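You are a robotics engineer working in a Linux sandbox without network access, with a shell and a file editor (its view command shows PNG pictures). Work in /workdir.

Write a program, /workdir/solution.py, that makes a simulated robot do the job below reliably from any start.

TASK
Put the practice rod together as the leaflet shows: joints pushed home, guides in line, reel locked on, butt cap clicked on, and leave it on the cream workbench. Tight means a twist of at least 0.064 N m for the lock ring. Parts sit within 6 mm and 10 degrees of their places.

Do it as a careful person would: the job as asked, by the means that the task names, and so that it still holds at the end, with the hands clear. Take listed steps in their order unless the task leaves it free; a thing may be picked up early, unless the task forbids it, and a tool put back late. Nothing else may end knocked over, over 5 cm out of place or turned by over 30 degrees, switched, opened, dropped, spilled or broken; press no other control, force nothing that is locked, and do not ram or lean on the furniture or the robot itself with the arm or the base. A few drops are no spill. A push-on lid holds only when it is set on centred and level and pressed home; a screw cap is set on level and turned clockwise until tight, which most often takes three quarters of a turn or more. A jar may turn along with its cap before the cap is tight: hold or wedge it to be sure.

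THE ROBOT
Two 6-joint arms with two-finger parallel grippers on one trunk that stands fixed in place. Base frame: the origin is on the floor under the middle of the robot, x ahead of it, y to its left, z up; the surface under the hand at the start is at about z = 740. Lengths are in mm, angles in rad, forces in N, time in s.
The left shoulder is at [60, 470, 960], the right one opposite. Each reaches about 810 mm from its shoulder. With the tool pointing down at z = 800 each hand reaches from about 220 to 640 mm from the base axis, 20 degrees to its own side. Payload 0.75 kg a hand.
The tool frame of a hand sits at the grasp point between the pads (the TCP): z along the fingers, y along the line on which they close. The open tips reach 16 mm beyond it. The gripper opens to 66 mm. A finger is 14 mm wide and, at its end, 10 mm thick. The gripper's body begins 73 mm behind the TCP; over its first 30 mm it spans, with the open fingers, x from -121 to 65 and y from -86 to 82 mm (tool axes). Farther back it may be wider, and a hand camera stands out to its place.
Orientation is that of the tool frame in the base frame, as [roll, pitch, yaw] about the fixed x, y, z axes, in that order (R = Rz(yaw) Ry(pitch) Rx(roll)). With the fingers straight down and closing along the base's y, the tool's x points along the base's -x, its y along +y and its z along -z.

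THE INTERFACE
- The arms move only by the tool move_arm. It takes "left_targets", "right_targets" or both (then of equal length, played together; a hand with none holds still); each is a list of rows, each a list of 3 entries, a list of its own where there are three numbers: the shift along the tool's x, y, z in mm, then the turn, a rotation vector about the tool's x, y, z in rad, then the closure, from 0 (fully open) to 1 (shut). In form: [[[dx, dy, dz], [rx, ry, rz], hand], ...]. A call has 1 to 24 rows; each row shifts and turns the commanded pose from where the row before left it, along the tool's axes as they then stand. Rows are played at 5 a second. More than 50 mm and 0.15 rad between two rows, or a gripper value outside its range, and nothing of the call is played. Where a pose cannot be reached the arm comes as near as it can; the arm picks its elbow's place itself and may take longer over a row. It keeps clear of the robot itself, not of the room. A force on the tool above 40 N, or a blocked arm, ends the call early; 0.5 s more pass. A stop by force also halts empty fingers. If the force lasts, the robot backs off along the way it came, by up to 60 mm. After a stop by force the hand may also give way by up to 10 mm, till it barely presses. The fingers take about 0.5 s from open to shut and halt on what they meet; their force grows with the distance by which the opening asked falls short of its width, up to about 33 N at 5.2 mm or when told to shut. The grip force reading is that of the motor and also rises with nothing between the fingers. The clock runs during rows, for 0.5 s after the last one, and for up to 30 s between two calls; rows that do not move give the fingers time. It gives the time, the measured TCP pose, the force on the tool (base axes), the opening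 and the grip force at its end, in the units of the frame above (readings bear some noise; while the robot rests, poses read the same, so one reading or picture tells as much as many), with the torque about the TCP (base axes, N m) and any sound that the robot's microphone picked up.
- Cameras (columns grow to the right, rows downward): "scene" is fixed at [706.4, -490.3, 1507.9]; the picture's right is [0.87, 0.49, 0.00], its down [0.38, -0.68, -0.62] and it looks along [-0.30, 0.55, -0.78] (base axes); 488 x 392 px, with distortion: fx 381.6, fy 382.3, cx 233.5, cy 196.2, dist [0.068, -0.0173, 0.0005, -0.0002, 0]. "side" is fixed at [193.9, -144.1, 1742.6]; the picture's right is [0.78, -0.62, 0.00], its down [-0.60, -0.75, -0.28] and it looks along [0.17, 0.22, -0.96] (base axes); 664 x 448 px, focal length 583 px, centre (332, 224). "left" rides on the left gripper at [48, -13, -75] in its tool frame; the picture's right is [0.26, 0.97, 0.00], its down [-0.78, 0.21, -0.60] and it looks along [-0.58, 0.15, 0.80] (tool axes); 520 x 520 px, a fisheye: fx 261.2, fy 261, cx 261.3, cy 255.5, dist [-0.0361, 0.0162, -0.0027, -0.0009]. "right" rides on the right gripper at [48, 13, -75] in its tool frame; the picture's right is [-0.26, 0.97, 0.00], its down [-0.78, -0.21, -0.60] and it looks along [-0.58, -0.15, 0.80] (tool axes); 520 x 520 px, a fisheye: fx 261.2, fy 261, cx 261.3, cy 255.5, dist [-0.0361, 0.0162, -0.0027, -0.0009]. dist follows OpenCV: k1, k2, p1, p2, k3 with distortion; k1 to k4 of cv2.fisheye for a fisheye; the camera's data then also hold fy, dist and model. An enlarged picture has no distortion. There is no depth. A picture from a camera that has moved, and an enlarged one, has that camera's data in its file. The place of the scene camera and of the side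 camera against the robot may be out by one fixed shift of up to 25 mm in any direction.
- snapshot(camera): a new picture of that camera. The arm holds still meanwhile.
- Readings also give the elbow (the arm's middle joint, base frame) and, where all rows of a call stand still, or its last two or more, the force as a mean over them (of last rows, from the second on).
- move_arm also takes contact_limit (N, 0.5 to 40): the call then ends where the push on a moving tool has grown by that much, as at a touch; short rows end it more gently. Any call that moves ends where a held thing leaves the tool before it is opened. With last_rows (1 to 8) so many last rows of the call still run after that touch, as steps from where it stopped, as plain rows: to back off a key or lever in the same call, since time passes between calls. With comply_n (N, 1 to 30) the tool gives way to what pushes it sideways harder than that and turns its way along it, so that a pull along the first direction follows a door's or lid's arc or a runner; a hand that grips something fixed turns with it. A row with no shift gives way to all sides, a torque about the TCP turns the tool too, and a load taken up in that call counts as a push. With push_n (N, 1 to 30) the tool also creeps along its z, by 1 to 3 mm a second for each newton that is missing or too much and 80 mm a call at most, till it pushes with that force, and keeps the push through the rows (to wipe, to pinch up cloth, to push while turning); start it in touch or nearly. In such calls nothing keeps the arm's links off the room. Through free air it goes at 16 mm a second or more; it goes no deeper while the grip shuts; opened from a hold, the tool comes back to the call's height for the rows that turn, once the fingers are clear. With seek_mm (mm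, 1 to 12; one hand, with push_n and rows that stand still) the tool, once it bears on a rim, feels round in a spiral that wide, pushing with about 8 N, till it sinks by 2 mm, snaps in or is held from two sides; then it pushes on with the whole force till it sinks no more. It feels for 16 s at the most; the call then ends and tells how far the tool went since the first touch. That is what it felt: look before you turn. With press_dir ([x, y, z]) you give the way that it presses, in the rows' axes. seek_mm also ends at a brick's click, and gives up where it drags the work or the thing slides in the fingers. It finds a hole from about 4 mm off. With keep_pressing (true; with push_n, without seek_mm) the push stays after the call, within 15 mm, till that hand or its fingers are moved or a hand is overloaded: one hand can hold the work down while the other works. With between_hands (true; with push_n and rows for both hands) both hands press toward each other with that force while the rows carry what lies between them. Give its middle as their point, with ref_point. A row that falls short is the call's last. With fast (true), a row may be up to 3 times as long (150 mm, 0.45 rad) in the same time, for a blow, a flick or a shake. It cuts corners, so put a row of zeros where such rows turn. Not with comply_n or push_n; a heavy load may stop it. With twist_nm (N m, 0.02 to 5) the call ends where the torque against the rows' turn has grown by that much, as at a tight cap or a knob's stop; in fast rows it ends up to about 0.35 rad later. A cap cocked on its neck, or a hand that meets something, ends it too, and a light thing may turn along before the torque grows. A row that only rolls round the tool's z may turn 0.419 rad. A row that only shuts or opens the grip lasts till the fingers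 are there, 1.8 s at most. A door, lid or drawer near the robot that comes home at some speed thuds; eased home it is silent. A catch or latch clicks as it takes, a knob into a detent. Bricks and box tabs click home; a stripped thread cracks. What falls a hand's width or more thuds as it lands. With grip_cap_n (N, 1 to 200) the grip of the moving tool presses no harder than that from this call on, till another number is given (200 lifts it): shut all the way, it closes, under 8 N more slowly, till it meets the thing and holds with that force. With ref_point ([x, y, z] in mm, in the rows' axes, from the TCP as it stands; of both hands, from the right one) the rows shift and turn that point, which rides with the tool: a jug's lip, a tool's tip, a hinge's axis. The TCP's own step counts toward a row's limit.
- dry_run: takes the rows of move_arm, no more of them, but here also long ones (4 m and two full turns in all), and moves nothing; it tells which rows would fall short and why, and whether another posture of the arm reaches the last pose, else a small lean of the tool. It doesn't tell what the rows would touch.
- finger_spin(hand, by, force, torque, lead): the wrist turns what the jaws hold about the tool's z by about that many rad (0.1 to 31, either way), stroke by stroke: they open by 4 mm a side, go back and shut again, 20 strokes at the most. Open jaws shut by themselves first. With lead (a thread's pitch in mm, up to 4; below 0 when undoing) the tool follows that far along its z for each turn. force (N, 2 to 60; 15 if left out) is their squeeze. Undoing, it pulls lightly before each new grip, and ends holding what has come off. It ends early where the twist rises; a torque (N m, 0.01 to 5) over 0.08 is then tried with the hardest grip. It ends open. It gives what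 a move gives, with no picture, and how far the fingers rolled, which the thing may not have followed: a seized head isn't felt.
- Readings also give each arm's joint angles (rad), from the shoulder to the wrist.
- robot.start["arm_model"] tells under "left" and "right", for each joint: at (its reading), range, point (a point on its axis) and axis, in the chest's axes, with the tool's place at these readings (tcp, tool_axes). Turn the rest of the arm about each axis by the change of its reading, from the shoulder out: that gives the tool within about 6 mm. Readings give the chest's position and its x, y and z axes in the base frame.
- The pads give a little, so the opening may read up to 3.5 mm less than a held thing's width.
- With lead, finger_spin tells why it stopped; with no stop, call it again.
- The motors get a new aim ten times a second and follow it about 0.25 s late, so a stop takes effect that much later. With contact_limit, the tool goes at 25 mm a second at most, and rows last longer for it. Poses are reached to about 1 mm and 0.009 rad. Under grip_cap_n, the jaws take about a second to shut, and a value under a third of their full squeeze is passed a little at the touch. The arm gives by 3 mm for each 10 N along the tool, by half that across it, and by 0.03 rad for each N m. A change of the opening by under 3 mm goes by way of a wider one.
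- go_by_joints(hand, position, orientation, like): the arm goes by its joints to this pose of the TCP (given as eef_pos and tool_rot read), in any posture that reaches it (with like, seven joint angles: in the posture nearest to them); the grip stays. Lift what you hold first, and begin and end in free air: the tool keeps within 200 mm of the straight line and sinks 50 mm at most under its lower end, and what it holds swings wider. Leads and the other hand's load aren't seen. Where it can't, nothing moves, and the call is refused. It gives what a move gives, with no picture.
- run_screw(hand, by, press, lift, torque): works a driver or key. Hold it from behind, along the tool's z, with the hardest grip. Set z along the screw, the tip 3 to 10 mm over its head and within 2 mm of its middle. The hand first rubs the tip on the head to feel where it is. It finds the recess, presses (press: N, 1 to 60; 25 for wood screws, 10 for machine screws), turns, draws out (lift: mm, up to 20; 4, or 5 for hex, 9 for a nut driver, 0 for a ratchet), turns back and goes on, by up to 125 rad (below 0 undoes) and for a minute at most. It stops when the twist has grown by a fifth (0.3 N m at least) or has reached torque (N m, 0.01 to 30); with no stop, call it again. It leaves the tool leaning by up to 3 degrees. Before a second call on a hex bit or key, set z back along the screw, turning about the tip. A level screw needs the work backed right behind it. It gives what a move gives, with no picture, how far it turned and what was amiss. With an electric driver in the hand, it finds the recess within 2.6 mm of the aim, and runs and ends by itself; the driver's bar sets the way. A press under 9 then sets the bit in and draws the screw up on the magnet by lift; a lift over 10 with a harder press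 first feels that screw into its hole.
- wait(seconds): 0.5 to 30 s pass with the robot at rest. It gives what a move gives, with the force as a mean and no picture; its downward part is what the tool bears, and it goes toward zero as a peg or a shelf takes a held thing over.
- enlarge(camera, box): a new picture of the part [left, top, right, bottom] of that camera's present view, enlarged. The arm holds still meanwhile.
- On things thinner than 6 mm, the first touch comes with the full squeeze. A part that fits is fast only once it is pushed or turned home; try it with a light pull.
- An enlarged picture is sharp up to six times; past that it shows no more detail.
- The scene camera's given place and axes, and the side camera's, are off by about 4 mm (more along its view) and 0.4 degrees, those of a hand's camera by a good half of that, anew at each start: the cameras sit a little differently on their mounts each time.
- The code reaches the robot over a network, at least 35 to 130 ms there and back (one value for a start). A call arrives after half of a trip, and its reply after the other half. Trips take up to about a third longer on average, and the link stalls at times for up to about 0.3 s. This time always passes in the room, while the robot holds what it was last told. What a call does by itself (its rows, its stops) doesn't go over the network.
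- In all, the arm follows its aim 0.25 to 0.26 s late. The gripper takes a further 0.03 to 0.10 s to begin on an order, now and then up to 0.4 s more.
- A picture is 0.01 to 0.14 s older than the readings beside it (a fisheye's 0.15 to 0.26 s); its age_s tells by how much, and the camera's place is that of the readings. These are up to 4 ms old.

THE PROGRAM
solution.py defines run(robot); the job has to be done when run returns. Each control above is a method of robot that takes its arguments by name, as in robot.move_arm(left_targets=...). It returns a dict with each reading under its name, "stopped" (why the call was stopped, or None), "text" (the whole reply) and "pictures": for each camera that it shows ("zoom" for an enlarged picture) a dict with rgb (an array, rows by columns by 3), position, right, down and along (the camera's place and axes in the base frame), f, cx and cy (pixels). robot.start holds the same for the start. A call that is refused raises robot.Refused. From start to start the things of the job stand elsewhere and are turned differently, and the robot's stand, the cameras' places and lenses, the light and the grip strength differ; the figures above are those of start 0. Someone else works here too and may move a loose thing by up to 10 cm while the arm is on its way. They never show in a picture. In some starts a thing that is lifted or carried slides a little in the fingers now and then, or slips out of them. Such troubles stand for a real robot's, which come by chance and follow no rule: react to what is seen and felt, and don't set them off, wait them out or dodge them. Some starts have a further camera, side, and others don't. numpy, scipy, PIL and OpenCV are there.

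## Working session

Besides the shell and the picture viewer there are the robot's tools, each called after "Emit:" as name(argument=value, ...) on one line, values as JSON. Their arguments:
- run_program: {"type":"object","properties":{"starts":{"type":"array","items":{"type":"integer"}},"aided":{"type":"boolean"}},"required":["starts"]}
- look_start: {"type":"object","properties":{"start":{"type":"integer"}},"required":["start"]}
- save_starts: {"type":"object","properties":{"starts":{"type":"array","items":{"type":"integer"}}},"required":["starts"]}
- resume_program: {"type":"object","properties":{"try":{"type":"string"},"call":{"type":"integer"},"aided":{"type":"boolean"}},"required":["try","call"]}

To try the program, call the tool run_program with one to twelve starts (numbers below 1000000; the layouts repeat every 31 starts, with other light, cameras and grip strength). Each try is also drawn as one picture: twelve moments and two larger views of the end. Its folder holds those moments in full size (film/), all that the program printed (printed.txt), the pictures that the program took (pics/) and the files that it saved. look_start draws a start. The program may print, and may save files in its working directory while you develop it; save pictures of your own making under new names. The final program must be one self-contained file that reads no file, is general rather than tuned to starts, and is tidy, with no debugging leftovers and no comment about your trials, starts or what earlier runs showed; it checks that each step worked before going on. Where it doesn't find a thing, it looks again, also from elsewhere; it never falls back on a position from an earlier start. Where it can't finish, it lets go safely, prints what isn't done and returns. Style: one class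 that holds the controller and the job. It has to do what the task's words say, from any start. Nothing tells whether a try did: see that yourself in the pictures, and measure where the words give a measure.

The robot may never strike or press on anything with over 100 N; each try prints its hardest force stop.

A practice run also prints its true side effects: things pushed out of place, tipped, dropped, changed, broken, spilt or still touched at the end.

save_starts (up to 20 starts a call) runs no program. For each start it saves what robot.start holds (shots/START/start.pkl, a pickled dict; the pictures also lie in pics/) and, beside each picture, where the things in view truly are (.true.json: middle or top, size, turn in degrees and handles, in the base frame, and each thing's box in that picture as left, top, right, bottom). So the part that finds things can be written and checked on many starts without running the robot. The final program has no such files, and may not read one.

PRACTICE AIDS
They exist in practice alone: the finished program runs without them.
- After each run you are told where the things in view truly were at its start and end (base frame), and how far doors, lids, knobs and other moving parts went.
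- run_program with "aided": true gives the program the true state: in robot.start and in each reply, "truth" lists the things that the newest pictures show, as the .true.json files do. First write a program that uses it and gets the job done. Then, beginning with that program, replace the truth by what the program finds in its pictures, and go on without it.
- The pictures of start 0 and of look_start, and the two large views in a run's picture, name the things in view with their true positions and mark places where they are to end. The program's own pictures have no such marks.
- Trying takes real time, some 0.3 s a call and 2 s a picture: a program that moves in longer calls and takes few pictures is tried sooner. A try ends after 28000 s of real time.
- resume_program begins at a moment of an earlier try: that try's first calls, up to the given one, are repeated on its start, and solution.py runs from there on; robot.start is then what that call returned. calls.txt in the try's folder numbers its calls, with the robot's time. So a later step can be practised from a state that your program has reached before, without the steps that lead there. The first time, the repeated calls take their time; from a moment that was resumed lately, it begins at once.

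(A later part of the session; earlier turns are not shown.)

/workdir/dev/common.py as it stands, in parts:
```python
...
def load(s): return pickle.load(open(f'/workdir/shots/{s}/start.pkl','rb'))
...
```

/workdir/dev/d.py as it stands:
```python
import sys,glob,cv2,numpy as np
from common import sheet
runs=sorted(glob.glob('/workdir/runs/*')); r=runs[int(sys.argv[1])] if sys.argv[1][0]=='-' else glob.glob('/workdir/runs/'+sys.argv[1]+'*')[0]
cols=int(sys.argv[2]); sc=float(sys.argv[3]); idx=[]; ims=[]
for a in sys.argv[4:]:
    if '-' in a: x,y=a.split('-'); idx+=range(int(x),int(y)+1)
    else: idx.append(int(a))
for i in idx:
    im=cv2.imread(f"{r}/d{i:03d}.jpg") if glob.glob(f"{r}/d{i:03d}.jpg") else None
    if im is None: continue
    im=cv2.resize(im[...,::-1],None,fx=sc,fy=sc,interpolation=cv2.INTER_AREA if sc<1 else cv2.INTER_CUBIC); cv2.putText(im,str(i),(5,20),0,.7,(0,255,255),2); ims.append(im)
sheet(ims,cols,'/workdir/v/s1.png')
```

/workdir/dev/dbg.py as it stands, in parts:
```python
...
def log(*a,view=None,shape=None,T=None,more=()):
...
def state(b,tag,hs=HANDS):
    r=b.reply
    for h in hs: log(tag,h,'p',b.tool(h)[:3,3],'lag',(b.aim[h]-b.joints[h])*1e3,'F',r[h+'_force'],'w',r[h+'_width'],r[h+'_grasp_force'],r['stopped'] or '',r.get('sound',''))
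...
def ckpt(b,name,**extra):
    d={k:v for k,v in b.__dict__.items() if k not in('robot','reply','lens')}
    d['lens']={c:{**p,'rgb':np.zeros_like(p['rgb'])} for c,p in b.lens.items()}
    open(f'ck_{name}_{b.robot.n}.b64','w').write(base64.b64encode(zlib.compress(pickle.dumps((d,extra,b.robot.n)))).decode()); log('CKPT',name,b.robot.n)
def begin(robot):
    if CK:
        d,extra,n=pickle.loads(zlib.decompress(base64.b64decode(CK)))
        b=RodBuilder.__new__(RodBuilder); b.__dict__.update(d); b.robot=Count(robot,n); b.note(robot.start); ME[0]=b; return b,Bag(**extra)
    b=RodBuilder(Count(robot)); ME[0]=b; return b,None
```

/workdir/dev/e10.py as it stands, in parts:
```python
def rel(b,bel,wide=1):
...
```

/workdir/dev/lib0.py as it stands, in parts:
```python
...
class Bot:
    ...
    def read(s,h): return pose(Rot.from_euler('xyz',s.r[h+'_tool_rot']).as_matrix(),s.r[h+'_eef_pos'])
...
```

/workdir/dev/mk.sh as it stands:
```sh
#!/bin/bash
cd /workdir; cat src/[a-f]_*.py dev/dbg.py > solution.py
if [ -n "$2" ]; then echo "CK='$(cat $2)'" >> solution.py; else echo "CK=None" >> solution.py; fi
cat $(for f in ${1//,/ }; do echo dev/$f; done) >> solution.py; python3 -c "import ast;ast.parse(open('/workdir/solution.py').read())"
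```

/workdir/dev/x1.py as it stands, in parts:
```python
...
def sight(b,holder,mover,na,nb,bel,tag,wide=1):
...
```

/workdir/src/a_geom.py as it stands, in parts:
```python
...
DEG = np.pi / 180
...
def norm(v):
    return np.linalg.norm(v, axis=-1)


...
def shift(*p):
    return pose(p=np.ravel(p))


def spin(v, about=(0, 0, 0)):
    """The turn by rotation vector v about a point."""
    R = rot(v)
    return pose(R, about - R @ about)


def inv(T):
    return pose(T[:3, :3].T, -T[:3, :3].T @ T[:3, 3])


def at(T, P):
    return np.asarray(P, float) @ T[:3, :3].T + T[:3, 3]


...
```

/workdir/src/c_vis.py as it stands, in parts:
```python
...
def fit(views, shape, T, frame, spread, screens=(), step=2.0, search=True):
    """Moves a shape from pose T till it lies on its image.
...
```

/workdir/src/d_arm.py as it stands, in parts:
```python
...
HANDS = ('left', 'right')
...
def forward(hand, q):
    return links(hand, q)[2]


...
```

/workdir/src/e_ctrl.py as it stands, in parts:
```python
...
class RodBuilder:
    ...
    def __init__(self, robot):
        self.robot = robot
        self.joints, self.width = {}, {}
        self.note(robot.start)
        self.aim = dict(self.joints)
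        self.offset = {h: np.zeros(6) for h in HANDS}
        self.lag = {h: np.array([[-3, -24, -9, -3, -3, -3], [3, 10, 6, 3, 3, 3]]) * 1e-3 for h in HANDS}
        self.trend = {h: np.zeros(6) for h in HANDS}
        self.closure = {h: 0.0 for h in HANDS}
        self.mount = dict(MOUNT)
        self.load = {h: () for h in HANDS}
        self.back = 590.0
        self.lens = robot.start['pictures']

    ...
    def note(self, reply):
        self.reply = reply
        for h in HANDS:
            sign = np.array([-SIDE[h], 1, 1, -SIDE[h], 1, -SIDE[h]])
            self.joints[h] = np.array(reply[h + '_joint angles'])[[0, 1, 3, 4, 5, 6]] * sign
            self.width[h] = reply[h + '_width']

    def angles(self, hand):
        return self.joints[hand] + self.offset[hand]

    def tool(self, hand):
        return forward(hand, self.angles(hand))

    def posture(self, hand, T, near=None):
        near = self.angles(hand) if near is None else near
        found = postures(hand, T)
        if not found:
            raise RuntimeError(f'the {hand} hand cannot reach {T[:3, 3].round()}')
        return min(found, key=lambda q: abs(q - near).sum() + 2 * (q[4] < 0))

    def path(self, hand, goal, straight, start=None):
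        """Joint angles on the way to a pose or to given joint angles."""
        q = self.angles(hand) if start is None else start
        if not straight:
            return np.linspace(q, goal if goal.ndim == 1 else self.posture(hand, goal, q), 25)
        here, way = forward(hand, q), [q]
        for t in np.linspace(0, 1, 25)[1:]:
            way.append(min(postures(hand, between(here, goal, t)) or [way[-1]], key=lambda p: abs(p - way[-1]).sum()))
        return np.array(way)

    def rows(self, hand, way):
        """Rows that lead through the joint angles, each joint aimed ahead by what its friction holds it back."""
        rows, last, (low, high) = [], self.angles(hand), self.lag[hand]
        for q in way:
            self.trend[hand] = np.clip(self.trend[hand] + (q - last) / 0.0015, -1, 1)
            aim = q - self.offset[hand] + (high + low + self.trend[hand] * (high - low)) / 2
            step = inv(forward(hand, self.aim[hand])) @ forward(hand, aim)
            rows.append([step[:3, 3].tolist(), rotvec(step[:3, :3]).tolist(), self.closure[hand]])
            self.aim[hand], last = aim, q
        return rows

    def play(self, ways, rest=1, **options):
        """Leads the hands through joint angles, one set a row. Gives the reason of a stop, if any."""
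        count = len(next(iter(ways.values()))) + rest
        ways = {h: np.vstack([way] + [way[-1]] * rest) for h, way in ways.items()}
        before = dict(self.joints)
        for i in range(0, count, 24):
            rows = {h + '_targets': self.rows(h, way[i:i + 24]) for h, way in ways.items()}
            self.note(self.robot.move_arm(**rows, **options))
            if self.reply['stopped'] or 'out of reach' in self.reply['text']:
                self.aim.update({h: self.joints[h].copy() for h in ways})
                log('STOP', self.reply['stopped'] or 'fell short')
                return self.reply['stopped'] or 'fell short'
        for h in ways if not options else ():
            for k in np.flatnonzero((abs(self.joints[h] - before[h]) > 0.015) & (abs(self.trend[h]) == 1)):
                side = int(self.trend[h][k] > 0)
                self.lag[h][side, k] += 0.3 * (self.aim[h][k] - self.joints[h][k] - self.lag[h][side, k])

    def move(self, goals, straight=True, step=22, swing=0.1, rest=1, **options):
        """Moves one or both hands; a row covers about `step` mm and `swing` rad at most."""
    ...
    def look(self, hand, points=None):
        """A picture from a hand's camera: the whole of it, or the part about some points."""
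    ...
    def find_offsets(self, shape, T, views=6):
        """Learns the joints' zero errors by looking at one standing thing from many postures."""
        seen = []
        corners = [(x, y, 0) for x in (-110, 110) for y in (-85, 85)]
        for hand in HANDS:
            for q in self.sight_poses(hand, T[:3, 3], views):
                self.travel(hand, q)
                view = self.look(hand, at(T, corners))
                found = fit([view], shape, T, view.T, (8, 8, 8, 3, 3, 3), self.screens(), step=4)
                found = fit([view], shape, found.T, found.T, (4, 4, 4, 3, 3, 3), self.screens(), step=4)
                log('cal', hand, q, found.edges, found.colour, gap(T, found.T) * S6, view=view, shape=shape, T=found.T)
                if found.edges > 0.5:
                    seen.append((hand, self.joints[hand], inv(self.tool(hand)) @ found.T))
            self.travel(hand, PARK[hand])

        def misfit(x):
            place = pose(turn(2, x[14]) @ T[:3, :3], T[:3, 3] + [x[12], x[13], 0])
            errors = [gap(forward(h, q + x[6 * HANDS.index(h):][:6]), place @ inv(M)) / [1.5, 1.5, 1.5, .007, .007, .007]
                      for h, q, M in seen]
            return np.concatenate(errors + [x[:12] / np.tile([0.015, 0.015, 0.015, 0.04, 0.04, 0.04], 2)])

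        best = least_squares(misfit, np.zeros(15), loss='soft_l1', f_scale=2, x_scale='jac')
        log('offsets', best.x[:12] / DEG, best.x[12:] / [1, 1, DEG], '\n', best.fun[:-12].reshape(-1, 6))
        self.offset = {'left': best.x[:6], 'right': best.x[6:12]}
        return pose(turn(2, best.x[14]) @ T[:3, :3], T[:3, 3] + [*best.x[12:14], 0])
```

```bash
cd /workdir/dev; cat > t9.py <<'E'
from V import *
data,HR,HL=pickle.load(open(sorted(glob.glob('/workdir/runs/*/id.pkl'))[-1],'rb'))
def pred(q): return at(forward('left',q['left'])@HL,0*X)-at(forward('right',q['right'])@HR,200*X)
d0=data[0]
for r in data:
    print(r['tag'],'%.1f'%r['t'],'vis',r['d']-d0['d'],'fk',pred(r['q'])-pred(d0['q']),'aim',(pred(r['aim'])-pred(d0['aim'])).round(1),'dqL',((r['q']['left']-d0['q']['left'])*1e3).round().astype(int),'dqR',((r['q']['right']-d0['q']['right'])*1e3).round().astype(int))
print(d0['d'],(d0['aim']['left']-d0['q']['left'])*1e3,(d0['aim']['right']-d0['q']['right'])*1e3)
E
python3 t9.py
```

```text
start 189.3 vis [0. 0. 0.] fk [0. 0. 0.] aim [0. 0. 0.] dqL [0 0 0 0 0 0] dqR [0 0 0 0 0 0]
wait 194.6 vis [-0.11  1.04 -0.29] fk [-1.09  0.99 -1.07] aim [0. 0. 0.] dqL [ 0 -2  3  0  2  0] dqR [ 0 -1  0  0 -2  0]
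wait 200.1 vis [-0.19  1.84 -0.17] fk [-0.49  1.99 -0.64] aim [0. 0. 0.] dqL [ 2 -6  5  0  2  0] dqR [ 0 -3  0  0 -2  0]
wait 205.6 vis [-0.2   2.02  0.15] fk [-0.86  2.23 -0.25] aim [0. 0. 0.] dqL [ 2 -7  5  0  4  0] dqR [ 0 -3  0  0 -2  0]
('left', 5) 207.4 vis [-1.21  1.5   0.9 ] fk [-2.33  1.55 -0.74] aim [-0.3  0.   0. ] dqL [ 2 -7  5 -5  4 13] dqR [ 0 -5  0  0 -2  0]
('left', 5) 209.3 vis [-1.18  1.77  0.93] fk [-1.37  2.21  0.4 ] aim [-0.6  0.   0. ] dqL [ 4 -9  5 -5  4 13] dqR [ 0 -5  0  0 -2  0]
('left', 5) 211.1 vis [-1.51  1.93  0.93] fk [-2.11  2.56 -0.38] aim [-0.9  0.   0. ] dqL [ 4 -9  7 -5  4 18] dqR [ 0 -5  0  0 -2  0]
('left', 5) 212.9 vis [-1.64  1.92  1.01] fk [-2.18  2.57 -0.38] aim [-1.2  0.   0. ] dqL [ 4 -9  7 -5  4 19] dqR [ 0 -5  0  0 -2  0]
('left', 5) 214.6 vis [-2.17  1.85  1.06] fk [-2.59  2.71  0.66] aim [-1.5  0.   0. ] dqL [  4 -11   7  -4   4  26] dqR [ 0 -5  0  0 -2  0]
('left', 5) 216.5 vis [-2.19  1.92  1.07] fk [-2.22  2.46 -0.23] aim [-1.8  0.   0. ] dqL [  4 -11   7  -4   2  26] dqR [ 0 -7  0  0 -2  0]
('left', 5) 218.3 vis [-2.19  1.94  1.15] fk [-2.22  2.46 -0.23] aim [-1.5  0.   0. ] dqL [  4 -11   7  -4   2  26] dqR [ 0 -7  0  0 -2  0]
('left', 5) 220.0 vis [-2.17  2.01  1.21] fk [-2.22  2.46  0.91] aim [-1.2  0.   0. ] dqL [  4 -13   7  -4   2  26] dqR [ 0 -7  0  0 -2  0]
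('left', 5) 221.8 vis [-1.97  1.95  1.35] fk [-2.25  2.32  1.02] aim [-0.9  0.   0. ] dqL [  4 -13   7  -5   2  25] dqR [ 0 -7  0  0 -2  0]
('left', 5) 223.4 vis [-1.92  2.01  1.31] fk [-2.43  2.5   0.62] aim [-0.6  0.   0. ] dqL [  4 -13   8  -5   2  25] dqR [ 0 -7  0  0 -2  0]
('left', 5) 225.2 vis [-1.85  2.07  1.31] fk [-2.43  2.5   0.62] aim [-0.3  0.   0. ] dqL [  4 -13   8  -5   2  25] dqR [ 0 -7  0  0 -2  0]
('left', 5) 226.9 vis [-2.52  2.65  1.61] fk [-2.89  3.16  0.95] aim [0. 0. 0.] dqL [  4 -14   7  -5   9  16] dqR [ 0 -7  0  0 -2  0]
('left', 5) 228.7 vis [-2.46  3.32  1.9 ] fk [-2.51  2.92  1.13] aim [ 0.3 -0.  -0. ] dqL [  4 -14   7  -5   7  16] dqR [ 0 -7  0  0 -2  0]
('left', 5) 230.4 vis [0.47 8.3  3.3 ] fk [-1.07  2.54  0.84] aim [ 0.6 -0.  -0. ] dqL [  4 -14   7  -5   4   4] dqR [ 0 -8  0  0 -2  0]
('left', 5) 232.2 vis [ 0.74 12.5   3.69] fk [-0.92  2.54  0.84] aim [ 0.9 -0.  -0. ] dqL [  4 -14   7  -5   4   2] dqR [ 0 -8  0  0 -2  0]
('left', 5) 234.0 vis [ 1.55 17.74  2.92] fk [0.43 3.25 1.92] aim [ 1.2 -0.  -0. ] dqL [  4 -16   5   0   7 -12] dqR [ 0 -8  0  0 -2  0]
('left', 5) 235.6 vis [ 0.86 22.29  2.52] fk [-0.13  2.7   2.37] aim [ 1.5  0.  -0. ] dqL [  4 -16   5  -4   7 -10] dqR [ 0 -8  0  0 -2  0]
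('left', 5) 237.2 vis [ 2.57 27.54  2.18] fk [-0.12  2.7   2.42] aim [ 1.2 -0.  -0. ] dqL [  4 -16   5  -4   7 -10] dqR [ 0 -8  0  0 -2 -1]
('left', 5) 239.0 vis [ 2.57 28.72  2.25] fk [-0.12  2.7   2.42] aim [ 0.9 -0.  -0. ] dqL [  4 -16   5  -4   7 -10] dqR [ 0 -8  0  0 -2 -1]
('left', 5) 240.6 vis [ 2.83 28.67  2.83] fk [0.08 2.63 3.  ] aim [ 0.6 -0.  -0. ] dqL [  4 -16   3  -2   7  -5] dqR [ 0 -8  0  0 -2 -1]
('left', 5) 242.2 vis [ 2.8  28.72  2.84] fk [0.08 2.63 3.  ] aim [ 0.3 -0.  -0. ] dqL [  4 -16   3  -2   7  -5] dqR [ 0 -8  0  0 -2 -1]
[-1.3 18.7 -3.5] [  7.88 -25.99   0.19 -13.4    7.31  10.59] [-1.89 -2.09 -3.26 -3.49 -7.04 -1.12]
```

```bash
cd /workdir
python3 - <<'E'
s=open('/workdir/src/e_ctrl.py').read()
s=s.replace("        self.aim = dict(self.joints)\n","        self.aim, self.plan = dict(self.joints), dict(self.joints)\n")
s=s.replace('''    def posture(self, hand, T, near=None):
        near = self.angles(hand) if near is None else near''','''    def planned(self, hand):
        return forward(hand, self.plan[hand])

    def posture(self, hand, T, near=None):
        near = self.plan[hand] if near is None else near''')
s=s.replace("q = self.angles(hand) if start is None else start","q = self.plan[hand] if start is None else start")
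s=s.replace('''        rows, last, (low, high) = [], self.angles(hand), self.lag[hand]''','''        rows, (low, high) = [], self.lag[hand]''')
s=s.replace("(q - last) / 0.0015","(q - self.plan[hand]) / 0.0015").replace("self.aim[hand], last = aim, q","self.aim[hand], self.plan[hand] = aim, q")
s=s.replace('''                self.aim.update({h: self.joints[h].copy() for h in ways})
''','''                for h in ways:
                    self.aim[h], self.plan[h] = self.joints[h], self.angles(h)
''')
s=s.replace("(abs(self.joints[h] - before[h]) > 0.015)","(abs(self.joints[h] - before[h]) > 0.08)")
s=s.replace("        self.offset = {'left': best.x[:6], 'right': best.x[6:12]}\n","        self.offset = {'left': best.x[:6], 'right': best.x[6:12]}\n        self.plan = {h: self.plan[h] + self.offset[h] for h in HANDS}\n")
open('/workdir/src/e_ctrl.py','w').write(s)
s=open('/workdir/dev/dbg.py').read()
s=s.replace("b.note(robot.start); ME[0]=b;","b.note(robot.start); ME[0]=b; b.__dict__.setdefault('plan',{h:b.angles(h) for h in HANDS});")
open('/workdir/dev/dbg.py','w').write(s)
s=open('/workdir/dev/e10.py').read()
open('/workdir/dev/x2.py','w').write(s[:s.index('def run')])
E
cat > dev/e11.py <<'E'
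def run(robot):
    b,k=begin(robot)
    bel={c:[k.HR,k.HL] for c in HANDS}
    d=rel(b,bel,2.5)
    G=shift(Y*8.5-d)@b.tool('left')
    def pred(): return at(b.tool('left')@k.HL,0*X)-at(b.tool('right')@k.HR,200*X)
    for i in range(16):
        b.move({'left':shift(Y*14)@G},step=8,rest=0); b.move({'left':G},step=5,rest=1)
        d1=rel(b,bel); p1=pred(); l1=(b.aim['left']-b.joints['left'])*1e3
        b.move({'left':shift(-Y*5)@G},step=3,rest=1)
        d2=rel(b,bel); p2=pred()
        log(i,'at look',d1,'stroke',d2-d1,'fk',p2-p1,'fk-vis',p1-d1,'lag',l1.round())
        G=shift((Y*8.5-d1)*0.7)@G
E
dev/mk.sh x1.py,x2.py,e11.py runs/013_start5/ck_near_81.b64
```

```text
(no output)
```

Emit:
resume_program(try="013_start5", call=81)

```text
start 5: the program crashed; ended at 257 s after 93 calls; force stops 0; side effects: practice tip is still touched; practice second is still touched; picture: runs/016_start5/film.png
truly, at the start (base frame, mm): cream workbench top [675.0, -20.0, 740.0], turned -90.0 degrees; red-banded rod section middle [539.0, 255.0, 764.0], turned -79.0 degrees; yellow-banded rod section middle [479.0, 244.0, 764.0], turned 97.0 degrees; green-banded rod section middle [605.0, 262.0, 765.0], turned -82.0 degrees; blue-banded rod section middle [509.0, 248.0, 758.0], turned 8.0 degrees; white-banded rod section middle [583.0, 259.0, 766.0], turned 100.0 degrees; cork-gripped butt section middle [687.0, -274.0, 766.0], turned -74.0 degrees; small fly reel middle [588.0, -67.0, 758.0], turned 130.0 degrees; lock ring middle [452.0, -265.0, 748.0], turned -102.0 degrees; butt cap middle [469.0, -72.0, 750.0], turned 49.0 degrees; section rest middle [542.0, 253.0, 754.0], turned -82.0 degrees; blue small fly reel spool middle [581.0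, -67.0, 775.0], turned to 0.0 degrees (shut 0.0, open 360.0)
truly, at the end (base frame, mm): cream workbench top [675.0, -20.0, 740.0], turned -90.0 degrees; red-banded rod section middle [390.0, -140.0, 959.0], turned -7.0 degrees; yellow-banded rod section middle [390.0, 36.0, 961.0], turned -80.0 degrees; green-banded rod section middle [605.0, 262.0, 765.0], turned -82.0 degrees; blue-banded rod section middle [509.0, 248.0, 758.0], turned 8.0 degrees; white-banded rod section middle [583.0, 259.0, 766.0], turned 100.0 degrees; cork-gripped butt section middle [687.0, -274.0, 766.0], turned -74.0 degrees; small fly reel middle [588.0, -67.0, 758.0], turned 130.0 degrees; lock ring middle [452.0, -265.0, 748.0], turned -102.0 degrees; butt cap middle [469.0, -72.0, 750.0], turned 49.0 degrees; blue small fly reel spool middle [581.0, -67.0, 775.0], turned to 0.0 degrees (shut 0.0, open 360.0); blue small fly reel drag knob middle [582.0, -65.0, 743.0], turned to 0.0 degrees (shut 0.0, open 300.0); section rest middle [542.0, 253.0, 754.0], turned -82.0 degrees; grip rest middle [685.0, -264.0, 752.0], turned -74.0 degrees
truly, parts that move: blue small fly reel spool turns from 0 (shut) to 360 (open) degrees: 0 at the start, 0 to 0 on the way, 0 at the end; blue small fly reel drag knob turns from 0 (shut) to 300 (open) degrees: 0 at the start, 0 to 0 on the way, 0 at the end
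Traceback (most recent call last):
  File "solution.py", line 884, in run
    d2=rel(b,bel); p2=pred()
  File "solution.py", line 870, in rel
    return np.linalg.solve(np.array(N+[out[0][0]]),np.array(E+[out[0][1]]))
           ~~~~~~~~~~~~~~~^^^^^^^^^^^^^^^^^^^^^^^^^^^^^^^^^^^^^^^^^^^^^^^^^
numpy.linalg.LinAlgError: Singular matrix
```

```bash
cd /workdir; cat $(ls -d runs/* | tail -1)/log.txt
```

```text
 192.5  0 at look [-1.17  9.19 -3.09] stroke [ 0.05 -4.76 -0.35] fk [-0.01 -4.65 -0.48] fk-vis [-2.05  2.3   3.88] lag [  2.   9. -14. -12.   5.  -2.]
 198.0  1 at look [ 0.05  8.22 -1.58] stroke [ 0.27 -5.98  0.88] fk [ 0.34 -4.94  1.14] fk-vis [-2.42  2.77  3.92] lag [  2.  11. -17. -11.   9.   3.]
 203.6  2 at look [-0.23  8.12 -0.86] stroke [ 0.17 -4.56  0.11] fk [ 0.16 -4.77  0.75] fk-vis [-2.63  2.52  3.3 ] lag [  4.  11. -19. -10.  12.   2.]
 208.9  3 at look [ 0.06  7.49 -1.38] stroke [ 0.54 -6.33  0.71] fk [ 0.4  -5.36  0.35] fk-vis [-2.56  3.    2.94] lag [  4.   7. -11. -12.   5.   5.]
 214.3  4 at look [ 0.07  7.71 -0.1 ] stroke [-0.25 -4.42  0.07] fk [ 0.03 -4.93  0.36] fk-vis [-2.57  3.46  3.2 ] lag [  4.   8. -12. -12.   7.   4.]
 219.7  5 at look [ 0.07  9.12 -1.25] stroke [ 0.46 -5.07  1.07] fk [ 0.3  -5.06  1.26] fk-vis [-3.01  2.56  2.88] lag [  5.   7. -10. -14.   3.   5.]
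 225.2  6 at look [-0.2   8.43 -1.43] stroke [-0.11 -4.49 -0.04] fk [-0.26 -5.35 -0.22] fk-vis [-2.59  3.    3.26] lag [  4.   7. -14. -13.   8.  -0.]
 230.8  7 at look [0.43 9.9  0.51] stroke [-0.07 -5.7   0.48] fk [ 0.45 -5.37  0.12] fk-vis [-2.89  1.35  4.28] lag [  5.  10. -13. -13.   7.   4.]
 236.0  8 at look [0.08 9.31 0.13] stroke [-0.5  -0.48  0.77] fk [-0.42 -4.4  -1.4 ] fk-vis [-1.73  0.44  4.51] lag [  4.   7.  -5. -12.   4.   6.]
 241.4  9 at look [ 0.1  18.15 -0.82] stroke [ 0.39 -1.45  3.63] fk [-0.17 -4.79  0.47] fk-vis [-1.68 -8.45  2.66] lag [  3.   4.  -9. -12.   7.   3.]
 246.2  10 at look [ 0.52 21.55  5.88] stroke [ 1.24 -0.51 -1.56] fk [-0.3  -5.82 -0.48] fk-vis [ -2.32 -17.84  -1.04] lag [  2.   8.  -8. -12.   2.   3.]
 251.3  11 at look [ 2.27 27.18 -1.16] stroke [ -2.98 -11.88  -1.57] fk [ -2.99 -11.92  -1.5 ] fk-vis [ -3.92 -23.85   0.15] lag [ -7.   7.  -9. -19.  -1.   2.]
```

```bash
cd /workdir; ls -l --time-style=full-iso runs/013_start0/{solution.py,d001.jpg,d030.jpg,calls.txt,film.png} runs/013_start5/{solution.py,d001.jpg,d030.jpg,calls.txt,film.png} runs/016_start5/{solution.py,d001.jpg,log.txt,film.png,texts.txt} 2>&1| cut -c30-; head -12 runs/013_start0/calls.txt | cut -c1-150; ls runs/016_start5/pics | head -3;  ls -l --time-style=full-iso runs/016_start5/pics | cut -c30- | sed -n '2,14p'
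```

```text
tart5/d001.jpg': No such file or directory
678 1970-01-01 00:00:00.000000000 +0000 runs/013_start0/calls.txt
995 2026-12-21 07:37:23.778815331 +0000 runs/013_start0/d001.jpg
354 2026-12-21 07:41:37.518340705 +0000 runs/013_start0/d030.jpg
247 1970-01-01 00:00:00.000000000 +0000 runs/013_start0/film.png
135 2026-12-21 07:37:08.494370591 +0000 runs/013_start0/solution.py
656 1970-01-01 00:00:00.000000000 +0000 runs/013_start5/calls.txt
876 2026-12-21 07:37:26.370351984 +0000 runs/013_start5/d001.jpg
875 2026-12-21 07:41:34.179132632 +0000 runs/013_start5/d030.jpg
273 1970-01-01 00:00:00.000000000 +0000 runs/013_start5/film.png
135 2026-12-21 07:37:10.420938867 +0000 runs/013_start5/solution.py
300 1970-01-01 00:00:00.000000000 +0000 runs/016_start5/film.png
820 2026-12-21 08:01:19.110287641 +0000 runs/016_start5/log.txt
686 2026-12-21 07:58:30.994083767 +0000 runs/016_start5/solution.py
149 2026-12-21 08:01:32.062287059 +0000 runs/016_start5/texts.txt
1 3.4 s move_arm
2 3.5 s snapshot
3 3.8 s snapshot
4 9.3 s move_arm
5 9.4 s enlarge
6 13.3 s move_arm
7 13.4 s enlarge
8 19.8 s move_arm
9 20.0 s enlarge
10 24.1 s move_arm
11 24.2 s enlarge
12 27.6 s move_arm
105_zoom.json
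105_zoom.png
106_zoom.json
98 1970-01-01 00:00:00.000000000 +0000 105_zoom.json
82 1970-01-01 00:00:00.000000000 +0000 105_zoom.png
97 1970-01-01 00:00:00.000000000 +0000 106_zoom.json
30 1970-01-01 00:00:00.000000000 +0000 106_zoom.png
99 1970-01-01 00:00:00.000000000 +0000 109_zoom.json
45 1970-01-01 00:00:00.000000000 +0000 109_zoom.png
96 1970-01-01 00:00:00.000000000 +0000 110_zoom.json
20 1970-01-01 00:00:00.000000000 +0000 110_zoom.png
98 1970-01-01 00:00:00.000000000 +0000 112_zoom.json
64 1970-01-01 00:00:00.000000000 +0000 112_zoom.png
97 1970-01-01 00:00:00.000000000 +0000 113_zoom.json
23 1970-01-01 00:00:00.000000000 +0000 113_zoom.png
98 1970-01-01 00:00:00.000000000 +0000 117_zoom.json
```

```bash
cd /workdir; for d in runs/010_*; do echo $d $(stat -c %y $d/solution.py $d/log.pkl | cut -c12-19) $(tail -1 $d/calls.txt); done; df -h /workdir | tail -1; du -sh runs
```

```text
runs/010_start10 06:48:59 06:51:08 51 110.0 s move_arm
runs/010_start14 06:48:58 06:51:15 54 121.8 s move_arm
runs/010_start17 06:49:28 06:51:35 53 124.3 s move_arm
runs/010_start20 06:49:28 06:51:45 54 140.0 s move_arm
runs/010_start3 06:48:57 06:51:20 53 128.5 s move_arm
runs/010_start6 06:48:58 06:51:12 51 121.8 s move_arm
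/dev/vda        252G  2.1G   80G   3% /
484M	runs
```

```bash
cd /workdir
sed -i 's/np.array(N+\[out\[0\]\[0\]\]),np.array(E+\[out\[0\]\[1\]\])/np.array(N+[out[1][0]]),np.array(E+[out[1][1]])/' dev/x2.py
cat > dev/e12.py <<'E'
def run(robot):
    b,k=begin(robot)
    bel={c:[k.HR,k.HL] for c in HANDS}
    ax,along,lat,dr=sight(b,'right','left','red','yellow',bel,'j',2.5)
    tip=(b.tool('left')@bel['left'][1])[:3,3]
    G=shift(-lat+(5-along)*ax)@spin(-np.cross(ax,dr),tip)@b.tool('left')
    for i in range(5):
        b.move({'left':shift(ax*14)@G},step=8,rest=0); b.move({'left':G},step=5,rest=1)
        d1=rel(b,bel); lat=d1-ax*(ax@d1); log('look',d1)
        if norm(lat)<1.0: break
        G=shift(-lat*.8)@G
    ckpt(b,'aimed',**k.__dict__,bel=bel,G=G,ax=ax)
    for d in (10,16,22,26,29,32,35,38):
        b.move({'left':shift(-ax*d)@G},step=3,rest=1); state(b,'push %d'%d); log('   M',b.reply['left_moment'],b.reply['right_moment'])
        log('v',view=b.look('right',[at(b.tool('right')@k.HR,s*X) for s in (165,235)]))
        if b.reply['stopped']: break
    log('v',view=b.look('left',[at(b.tool('right')@k.HR,s*X) for s in (165,235)]))
    ckpt(b,'pushed',**k.__dict__,bel=bel,G=G,ax=ax)
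E
dev/mk.sh x1.py,x2.py,e12.py runs/013_start5/ck_near_81.b64
```

```text
(no output)
```

Emit:
resume_program(try="013_start5", call=81)

```text
start 5: the program ran to its end; ended at 212 s after 35 calls; force stops 0; side effects: practice tip is still touched; practice second is still touched; picture: runs/017_start5/film.png
truly, at the start (base frame, mm): cream workbench top [675.0, -20.0, 740.0], turned -90.0 degrees; red-banded rod section middle [539.0, 255.0, 764.0], turned -79.0 degrees; yellow-banded rod section middle [479.0, 244.0, 764.0], turned 97.0 degrees; green-banded rod section middle [605.0, 262.0, 765.0], turned -82.0 degrees; blue-banded rod section middle [509.0, 248.0, 758.0], turned 8.0 degrees; white-banded rod section middle [583.0, 259.0, 766.0], turned 100.0 degrees; cork-gripped butt section middle [687.0, -274.0, 766.0], turned -74.0 degrees; small fly reel middle [588.0, -67.0, 758.0], turned 130.0 degrees; lock ring middle [452.0, -265.0, 748.0], turned -102.0 degrees; butt cap middle [469.0, -72.0, 750.0], turned 49.0 degrees; section rest middle [542.0, 253.0, 754.0], turned -82.0 degrees; blue small fly reel spool middle [581.0, -67.0, 775.0], turned to 0.0 degrees (shut 0.0, open 360.0)
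truly, at the end (base frame, mm): cream workbench top [675.0, -20.0, 740.0], turned -90.0 degrees; red-banded rod section middle [393.0, -143.0, 955.0], turned -8.0 degrees; yellow-banded rod section middle [396.0, 35.0, 958.0], turned -51.0 degrees; green-banded rod section middle [605.0, 262.0, 765.0], turned -82.0 degrees; blue-banded rod section middle [509.0, 248.0, 758.0], turned 8.0 degrees; white-banded rod section middle [583.0, 259.0, 766.0], turned 100.0 degrees; cork-gripped butt section middle [687.0, -274.0, 766.0], turned -74.0 degrees; small fly reel middle [588.0, -67.0, 758.0], turned 130.0 degrees; lock ring middle [452.0, -265.0, 748.0], turned -102.0 degrees; butt cap middle [469.0, -72.0, 750.0], turned 49.0 degrees; blue small fly reel spool middle [581.0, -67.0, 775.0], turned to 0.0 degrees (shut 0.0, open 360.0); blue small fly reel drag knob middle [582.0, -65.0, 743.0], turned to 0.0 degrees (shut 0.0, open 300.0); section rest middle [542.0, 253.0, 754.0], turned -82.0 degrees; grip rest middle [685.0, -264.0, 752.0], turned -74.0 degrees
truly, parts that move: blue small fly reel spool turns from 0 (shut) to 360 (open) degrees: 0 at the start, 0 to 0 on the way, 0 at the end; blue small fly reel drag knob turns from 0 (shut) to 300 (open) degrees: 0 at the start, 0 to 0 on the way, 0 at the end
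```

```bash
cd /workdir; R=$(ls -d runs/* | tail -1); cut -c1-170 $R/log.txt; grep -i "sound\|click" $R/texts.txt | cut -c1-300; cd dev; python3 d.py -1 5 0.6 3-12
```

```text
 186.7 [1] j right q 0.95 0.97 n 96 130 rel [ 0.24  7.92 -8.43] dir [-1.9  -0.21  3.69] n [-0.34  0.02 -0.94]
 186.7 [2] j left q 0.99 1.00 n 93 107 rel [ 0.93  9.61 -5.56] dir [ 0.81 -0.04  3.68] n [-0.99  0.    0.17]
 186.7  j => along 7.77 lateral [ 0.39  0.15 -8.61] dir [ 0.66 -0.05  2.76]
 190.2  look [-0.11  7.04 -2.17]
 193.3  look [-1.49  7.15  0.1 ]
 196.5  look [ 0.65  6.56 -0.98]
 199.7  look [-0.39  7.15 -0.48]
 199.7  CKPT aimed 99
 202.1  push 10 left p [395.    49.08 962.15] lag [  0.87   9.54 -12.   -10.37   2.29   0.53] F [-8.6, 9.5, -2.0] w 3.00 32.70  
 202.1  push 10 right p [395.58 -80.59 956.43] lag [-1.89  0.91 -3.26 -4.49 -3.04 -0.12] F [0.7, -1.1, -1.0] w 3.60 31.90  
 202.1     M [0.02, -0.04, -0.04] [-0.06, 0.23, 0.14]
 202.1 [3] v
 203.4  push 16 left p [394.83  43.04 962.4 ] lag [  0.16  12.1  -16.15  -6.52   6.52  -2.96] F [-11.1, 10.6, -3.0] w 3.00 32.00  
 203.4  push 16 right p [395.58 -80.59 956.43] lag [-1.89  0.91 -3.26 -4.49 -3.04 -0.12] F [0.1, -0.4, -1.6] w 3.60 32.20  
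 203.4     M [-0.24, -0.13, 0.07] [-0.04, 0.22, 0.12]
 203.4 [4] v
 204.7  push 22 left p [395.48  36.7  962.34] lag [  0.6   12.03 -16.1   -8.66  10.24   0.61] F [-10.4, 10.7, -2.6] w 3.00 32.20  
 204.7  push 22 right p [395.58 -80.59 956.43] lag [-1.89  0.91 -3.26 -4.49 -3.04 -0.12] F [0.1, -0.3, -2.0] w 3.60 32.00  
 204.7     M [-0.25, -0.19, 0.1] [-0.03, 0.22, 0.1]
 204.7 [5] v
 206.1  push 26 left p [394.68  32.12 962.85] lag [  1.98  13.87 -17.87  -7.08  12.01  -0.66] F [-11.0, 12.8, -1.5] w 3.00 31.90  
 206.1  push 26 right p [395.58 -80.59 956.43] lag [-1.89  0.91 -3.26 -4.49 -3.04 -1.12] F [0.0, 0.4, -1.4] w 3.60 32.10  
 206.1     M [-0.28, -0.13, 0.07] [-0.06, 0.18, 0.12]
 206.1 [6] v
 207.4  push 29 left p [395.61  30.29 962.31] lag [ -0.19  13.13 -17.46  -9.14   9.74   0.16] F [-11.2, 13.1, -2.6] w 3.00 32.00  
 207.4  push 29 right p [396.36 -81.26 956.43] lag [ 0.11  0.91 -3.26 -4.49 -3.04 -1.12] F [1.5, -0.4, -1.4] w 3.60 32.10  
 207.4     M [-0.3, -0.16, 0.05] [-0.05, 0.17, 0.19]
 207.4 [7] v
 208.7  push 32 left p [395.8   28.24 962.26] lag [ -1.32  14.49 -19.27 -10.2    8.61  -3.02] F [-11.9, 14.5, -2.4] w 3.00 32.10  
 208.7  push 32 right p [396.88 -82.09 956.53] lag [ 1.11  0.91 -3.26 -6.49 -1.04 -1.12] F [1.5, -1.1, -1.8] w 3.60 32.50  
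 208.7     M [-0.31, -0.16, 0.05] [-0.09, 0.16, 0.25]
 208.7 [8] v
 210.0  push 35 left p [398.32  26.69 963.29] lag [ -5.42  12.96 -12.32 -14.26   2.61  -2.18] F [-11.5, 16.3, -2.8] w 3.00 31.90  
 210.0  push 35 right p [398.46 -83.71 956.32] lag [ 5.11  0.91 -3.26 -8.49 -1.04 -1.12] F [1.3, -2.5, -1.9] w 3.60 32.20  
 210.0     M [-0.39, -0.15, -0.08] [-0.03, 0.17, 0.3]
 210.0 [9] v
 211.3  push 38 left p [399.98  25.35 963.66] lag [ -9.49  12.55  -9.63 -15.32  -2.23  -6.34] F [-12.1, 18.2, -2.2] w 3.00 31.90  
 211.3  push 38 right p [399.32 -84.9  956.15] lag [  7.11   0.91  -3.26 -11.49  -0.04  -1.12] F [0.5, -3.8, -2.5] w 3.60 31.80  
 211.3     M [-0.37, -0.14, -0.11] [-0.01, 0.07, 0.3]
 211.3 [10] v
 211.3 [11] v
 211.3  CKPT pushed 116
```

View /workdir/v/s1.png

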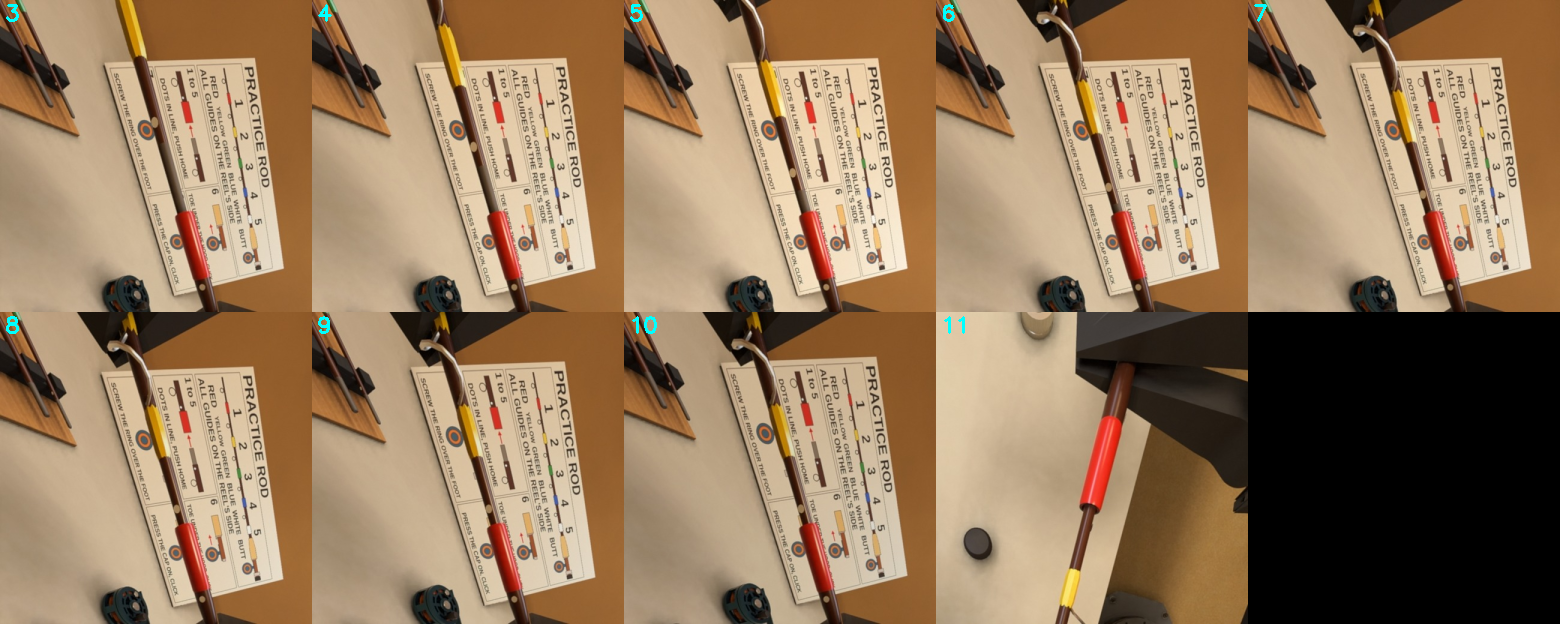

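```bash
cd /workdir; cat > dev/e13.py <<'E'
def run(robot):
    b,k=begin(robot); ax,G=k.ax,k.G
    def lk(tag):
        state(b,tag); A=b.tool('right')@k.HR
        log('   fk along',(inv(A)@b.tool('left')@k.HL)[0,3],b.reply['left_moment'],b.reply['right_moment'],view=b.look('right',[at(A,s*X) for s in (190,210)]))
    lk('start')
    R=b.planned('right')
    for d in (4,8,12,16,20):
        b.move({'left':shift(-ax*(38+d*.3))@G,'right':shift(ax*d)@R},step=3,rest=1); lk('more %d'%d)
    b.move({'left':shift(-ax*29)@G,'right':R},step=3,rest=1); lk('relax')
    ckpt(b,'home',**k.__dict__)
    P=at(b.tool('right')@k.HR,200*X)
    for a in (8,16,0):
        b.move({'left':spin(ax*a*DEG,P)@shift(-ax*29)@G},step=3,rest=1); lk('twist %d'%a)
    for d in (6,12,18):
        b.move({'left':shift(-ax*(29-d))@G,'right':shift(-ax*d*.6)@R},step=3,rest=1); lk('pull %d'%d)
E
dev/mk.sh x1.py,x2.py,e13.py runs/017_start5/ck_pushed_116.b64
```

```text
(no output)
```

Emit:
resume_program(try="017_start5", call=116)

```text
start 5: the program crashed; ended at 211 s after 0 calls; force stops 0; side effects: practice tip is still touched; practice second is still touched; picture: runs/018_start5/film.png
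truly, at the start (base frame, mm): cream workbench top [675.0, -20.0, 740.0], turned -90.0 degrees; red-banded rod section middle [539.0, 255.0, 764.0], turned -79.0 degrees; yellow-banded rod section middle [479.0, 244.0, 764.0], turned 97.0 degrees; green-banded rod section middle [605.0, 262.0, 765.0], turned -82.0 degrees; blue-banded rod section middle [509.0, 248.0, 758.0], turned 8.0 degrees; white-banded rod section middle [583.0, 259.0, 766.0], turned 100.0 degrees; cork-gripped butt section middle [687.0, -274.0, 766.0], turned -74.0 degrees; small fly reel middle [588.0, -67.0, 758.0], turned 130.0 degrees; lock ring middle [452.0, -265.0, 748.0], turned -102.0 degrees; butt cap middle [469.0, -72.0, 750.0], turned 49.0 degrees; section rest middle [542.0, 253.0, 754.0], turned -82.0 degrees; blue small fly reel spool middle [581.0, -67.0, 775.0], turned to 0.0 degrees (shut 0.0, open 360.0)
truly, at the end (base frame, mm): cream workbench top [675.0, -20.0, 740.0], turned -90.0 degrees; red-banded rod section middle [393.0, -143.0, 955.0], turned -7.0 degrees; yellow-banded rod section middle [396.0, 35.0, 957.0], turned -61.0 degrees; green-banded rod section middle [605.0, 262.0, 765.0], turned -82.0 degrees; blue-banded rod section middle [509.0, 248.0, 758.0], turned 8.0 degrees; white-banded rod section middle [583.0, 259.0, 766.0], turned 100.0 degrees; cork-gripped butt section middle [687.0, -274.0, 766.0], turned -74.0 degrees; small fly reel middle [588.0, -67.0, 758.0], turned 130.0 degrees; lock ring middle [452.0, -265.0, 748.0], turned -102.0 degrees; butt cap middle [469.0, -72.0, 750.0], turned 49.0 degrees; blue small fly reel spool middle [581.0, -67.0, 775.0], turned to 0.0 degrees (shut 0.0, open 360.0); blue small fly reel drag knob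 middle [582.0, -65.0, 743.0], turned to 0.0 degrees (shut 0.0, open 300.0); section rest middle [542.0, 253.0, 754.0], turned -82.0 degrees; grip rest middle [685.0, -264.0, 752.0], turned -74.0 degrees
truly, parts that move: blue small fly reel spool turns from 0 (shut) to 360 (open) degrees: 0 at the start, 0 to 0 on the way, 0 at the end; blue small fly reel drag knob turns from 0 (shut) to 300 (open) degrees: 0 at the start, 0 to 0 on the way, 0 at the end
Traceback (most recent call last):
  File "solution.py", line 875, in run
    b,k=begin(robot); ax,G=k.ax,k.G
        ~~~~~^^^^^^^
  File "solution.py", line 801, in begin
    b=RodBuilder.__new__(RodBuilder); b.__dict__.update(d); b.robot=Count(robot,n); b.note(robot.start); ME[0]=b; b.__dict__.setdefault('plan',{h:b.angles(h) for h in HANDS}); return b,Bag(**extra)
                                                                                    ~~~~~~^^^^^^^^^^^^^
  File "solution.py", line 562, in note
    self.joints[h] = np.array(reply[h + '_joint angles'])[[0, 1, 3, 4, 5, 6]] * sign
                              ~~~~~^^^^^^^^^^^^^^^^^^^^^
KeyError: 'left_joint angles'
```

```bash
cd /workdir; R=$(ls -d runs/* | tail -1); cut -c1-170 $R/log.txt; grep -i "sound\|click" $R/texts.txt | cut -c1-300; cd dev; python3 d.py -1 5 0.6 1-13
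```

```text
cut: runs/018_start5/log.txt: No such file or directory
grep: runs/018_start5/texts.txt: No such file or directory
Traceback (most recent call last):
  File "/workdir/dev/d.py", line 12, in <module>
    sheet(ims,cols,'/workdir/v/s1.png')
    ~~~~~^^^^^^^^^^^^^^^^^^^^^^^^^^^^^^
  File "/workdir/dev/common.py", line 11, in sheet
    if size is None: size=(max(i.shape[1] for i in imgs),max(i.shape[0] for i in imgs))
                           ~~~^^^^^^^^^^^^^^^^^^^^^^^^^^
ValueError: max() iterable argument is empty
```

View /workdir/v/s1.png

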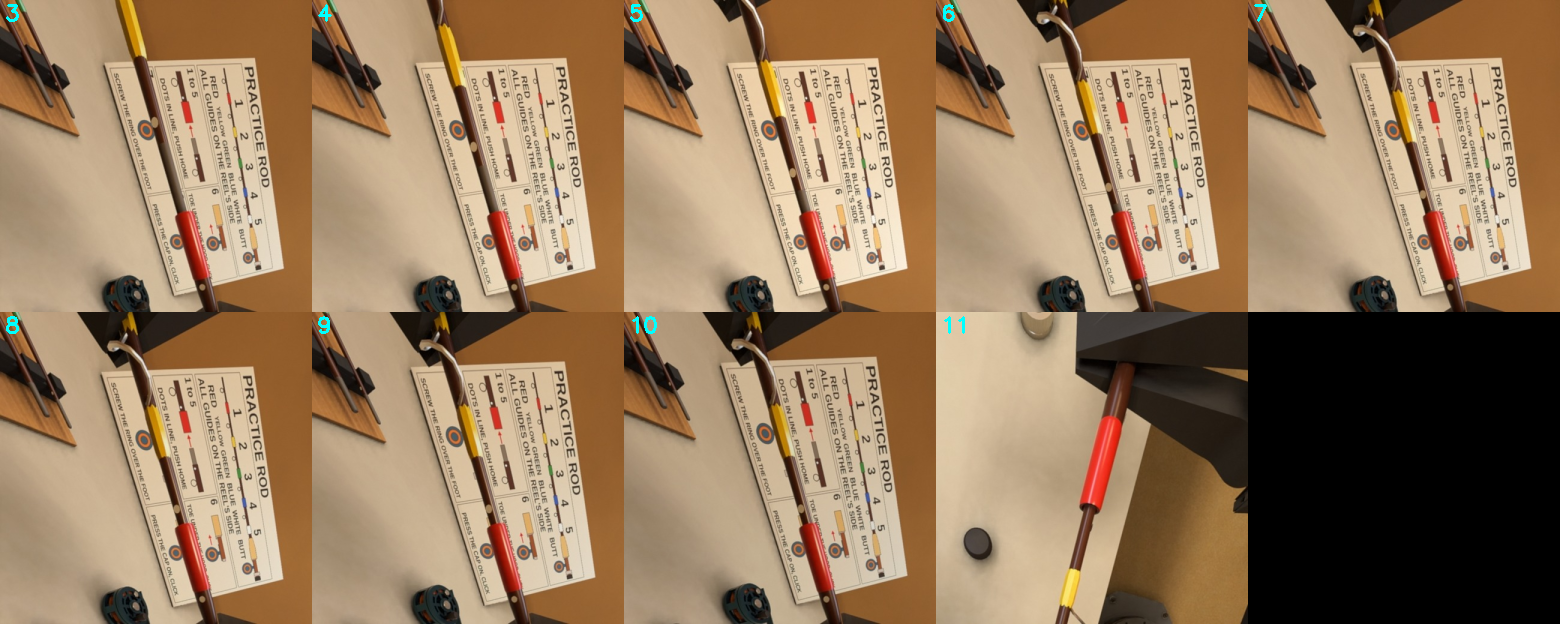

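```bash
cd /workdir; python3 - <<'E'
s=open('/workdir/dev/dbg.py').read()
s=s.replace("b.note(robot.start); ME[0]=b;","b.reply=b.__dict__.get('reply0',{'clock':0}); ('left_width' in robot.start) and b.note(robot.start); ME[0]=b;")
s=s.replace("    d['lens']=","    d['reply0']={k:v for k,v in b.reply.items() if k not in('pictures','truth')}\n    d['lens']=")
open('/workdir/dev/dbg.py','w').write(s)
E
sed -i "s/    lk('start')/    b.note(b.robot.wait(seconds=.5)); lk('start')/" dev/e13.py; dev/mk.sh x1.py,x2.py,e13.py runs/017_start5/ck_pushed_116.b64
```

```text
(no output)
```

Emit:
resume_program(try="017_start5", call=116)

```text
start 5: the program ran to its end; ended at 230 s after 26 calls; force stops 0; side effects: practice tip is still touched; practice second is still touched; picture: runs/019_start5/film.png
truly, at the start (base frame, mm): cream workbench top [675.0, -20.0, 740.0], turned -90.0 degrees; red-banded rod section middle [539.0, 255.0, 764.0], turned -79.0 degrees; yellow-banded rod section middle [479.0, 244.0, 764.0], turned 97.0 degrees; green-banded rod section middle [605.0, 262.0, 765.0], turned -82.0 degrees; blue-banded rod section middle [509.0, 248.0, 758.0], turned 8.0 degrees; white-banded rod section middle [583.0, 259.0, 766.0], turned 100.0 degrees; cork-gripped butt section middle [687.0, -274.0, 766.0], turned -74.0 degrees; small fly reel middle [588.0, -67.0, 758.0], turned 130.0 degrees; lock ring middle [452.0, -265.0, 748.0], turned -102.0 degrees; butt cap middle [469.0, -72.0, 750.0], turned 49.0 degrees; section rest middle [542.0, 253.0, 754.0], turned -82.0 degrees; blue small fly reel spool middle [581.0, -67.0, 775.0], turned to 0.0 degrees (shut 0.0, open 360.0)
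truly, at the end (base frame, mm): cream workbench top [675.0, -20.0, 740.0], turned -90.0 degrees; red-banded rod section middle [388.0, -146.0, 955.0], turned -2.0 degrees; yellow-banded rod section middle [393.0, 56.0, 955.0], turned 7.0 degrees; green-banded rod section middle [605.0, 262.0, 765.0], turned -82.0 degrees; blue-banded rod section middle [509.0, 248.0, 758.0], turned 8.0 degrees; white-banded rod section middle [583.0, 259.0, 766.0], turned 100.0 degrees; cork-gripped butt section middle [687.0, -274.0, 766.0], turned -74.0 degrees; small fly reel middle [588.0, -67.0, 758.0], turned 130.0 degrees; lock ring middle [452.0, -265.0, 748.0], turned -102.0 degrees; butt cap middle [469.0, -72.0, 750.0], turned 49.0 degrees; blue small fly reel spool middle [581.0, -67.0, 775.0], turned to 0.0 degrees (shut 0.0, open 360.0); section rest middle [542.0, 253.0, 754.0], turned -82.0 degrees; grip rest middle [685.0, -264.0, 752.0], turned -74.0 degrees
truly, parts that move: blue small fly reel spool turns from 0 (shut) to 360 (open) degrees: 0 at the start, 0 to 0 on the way, 0 at the end
```

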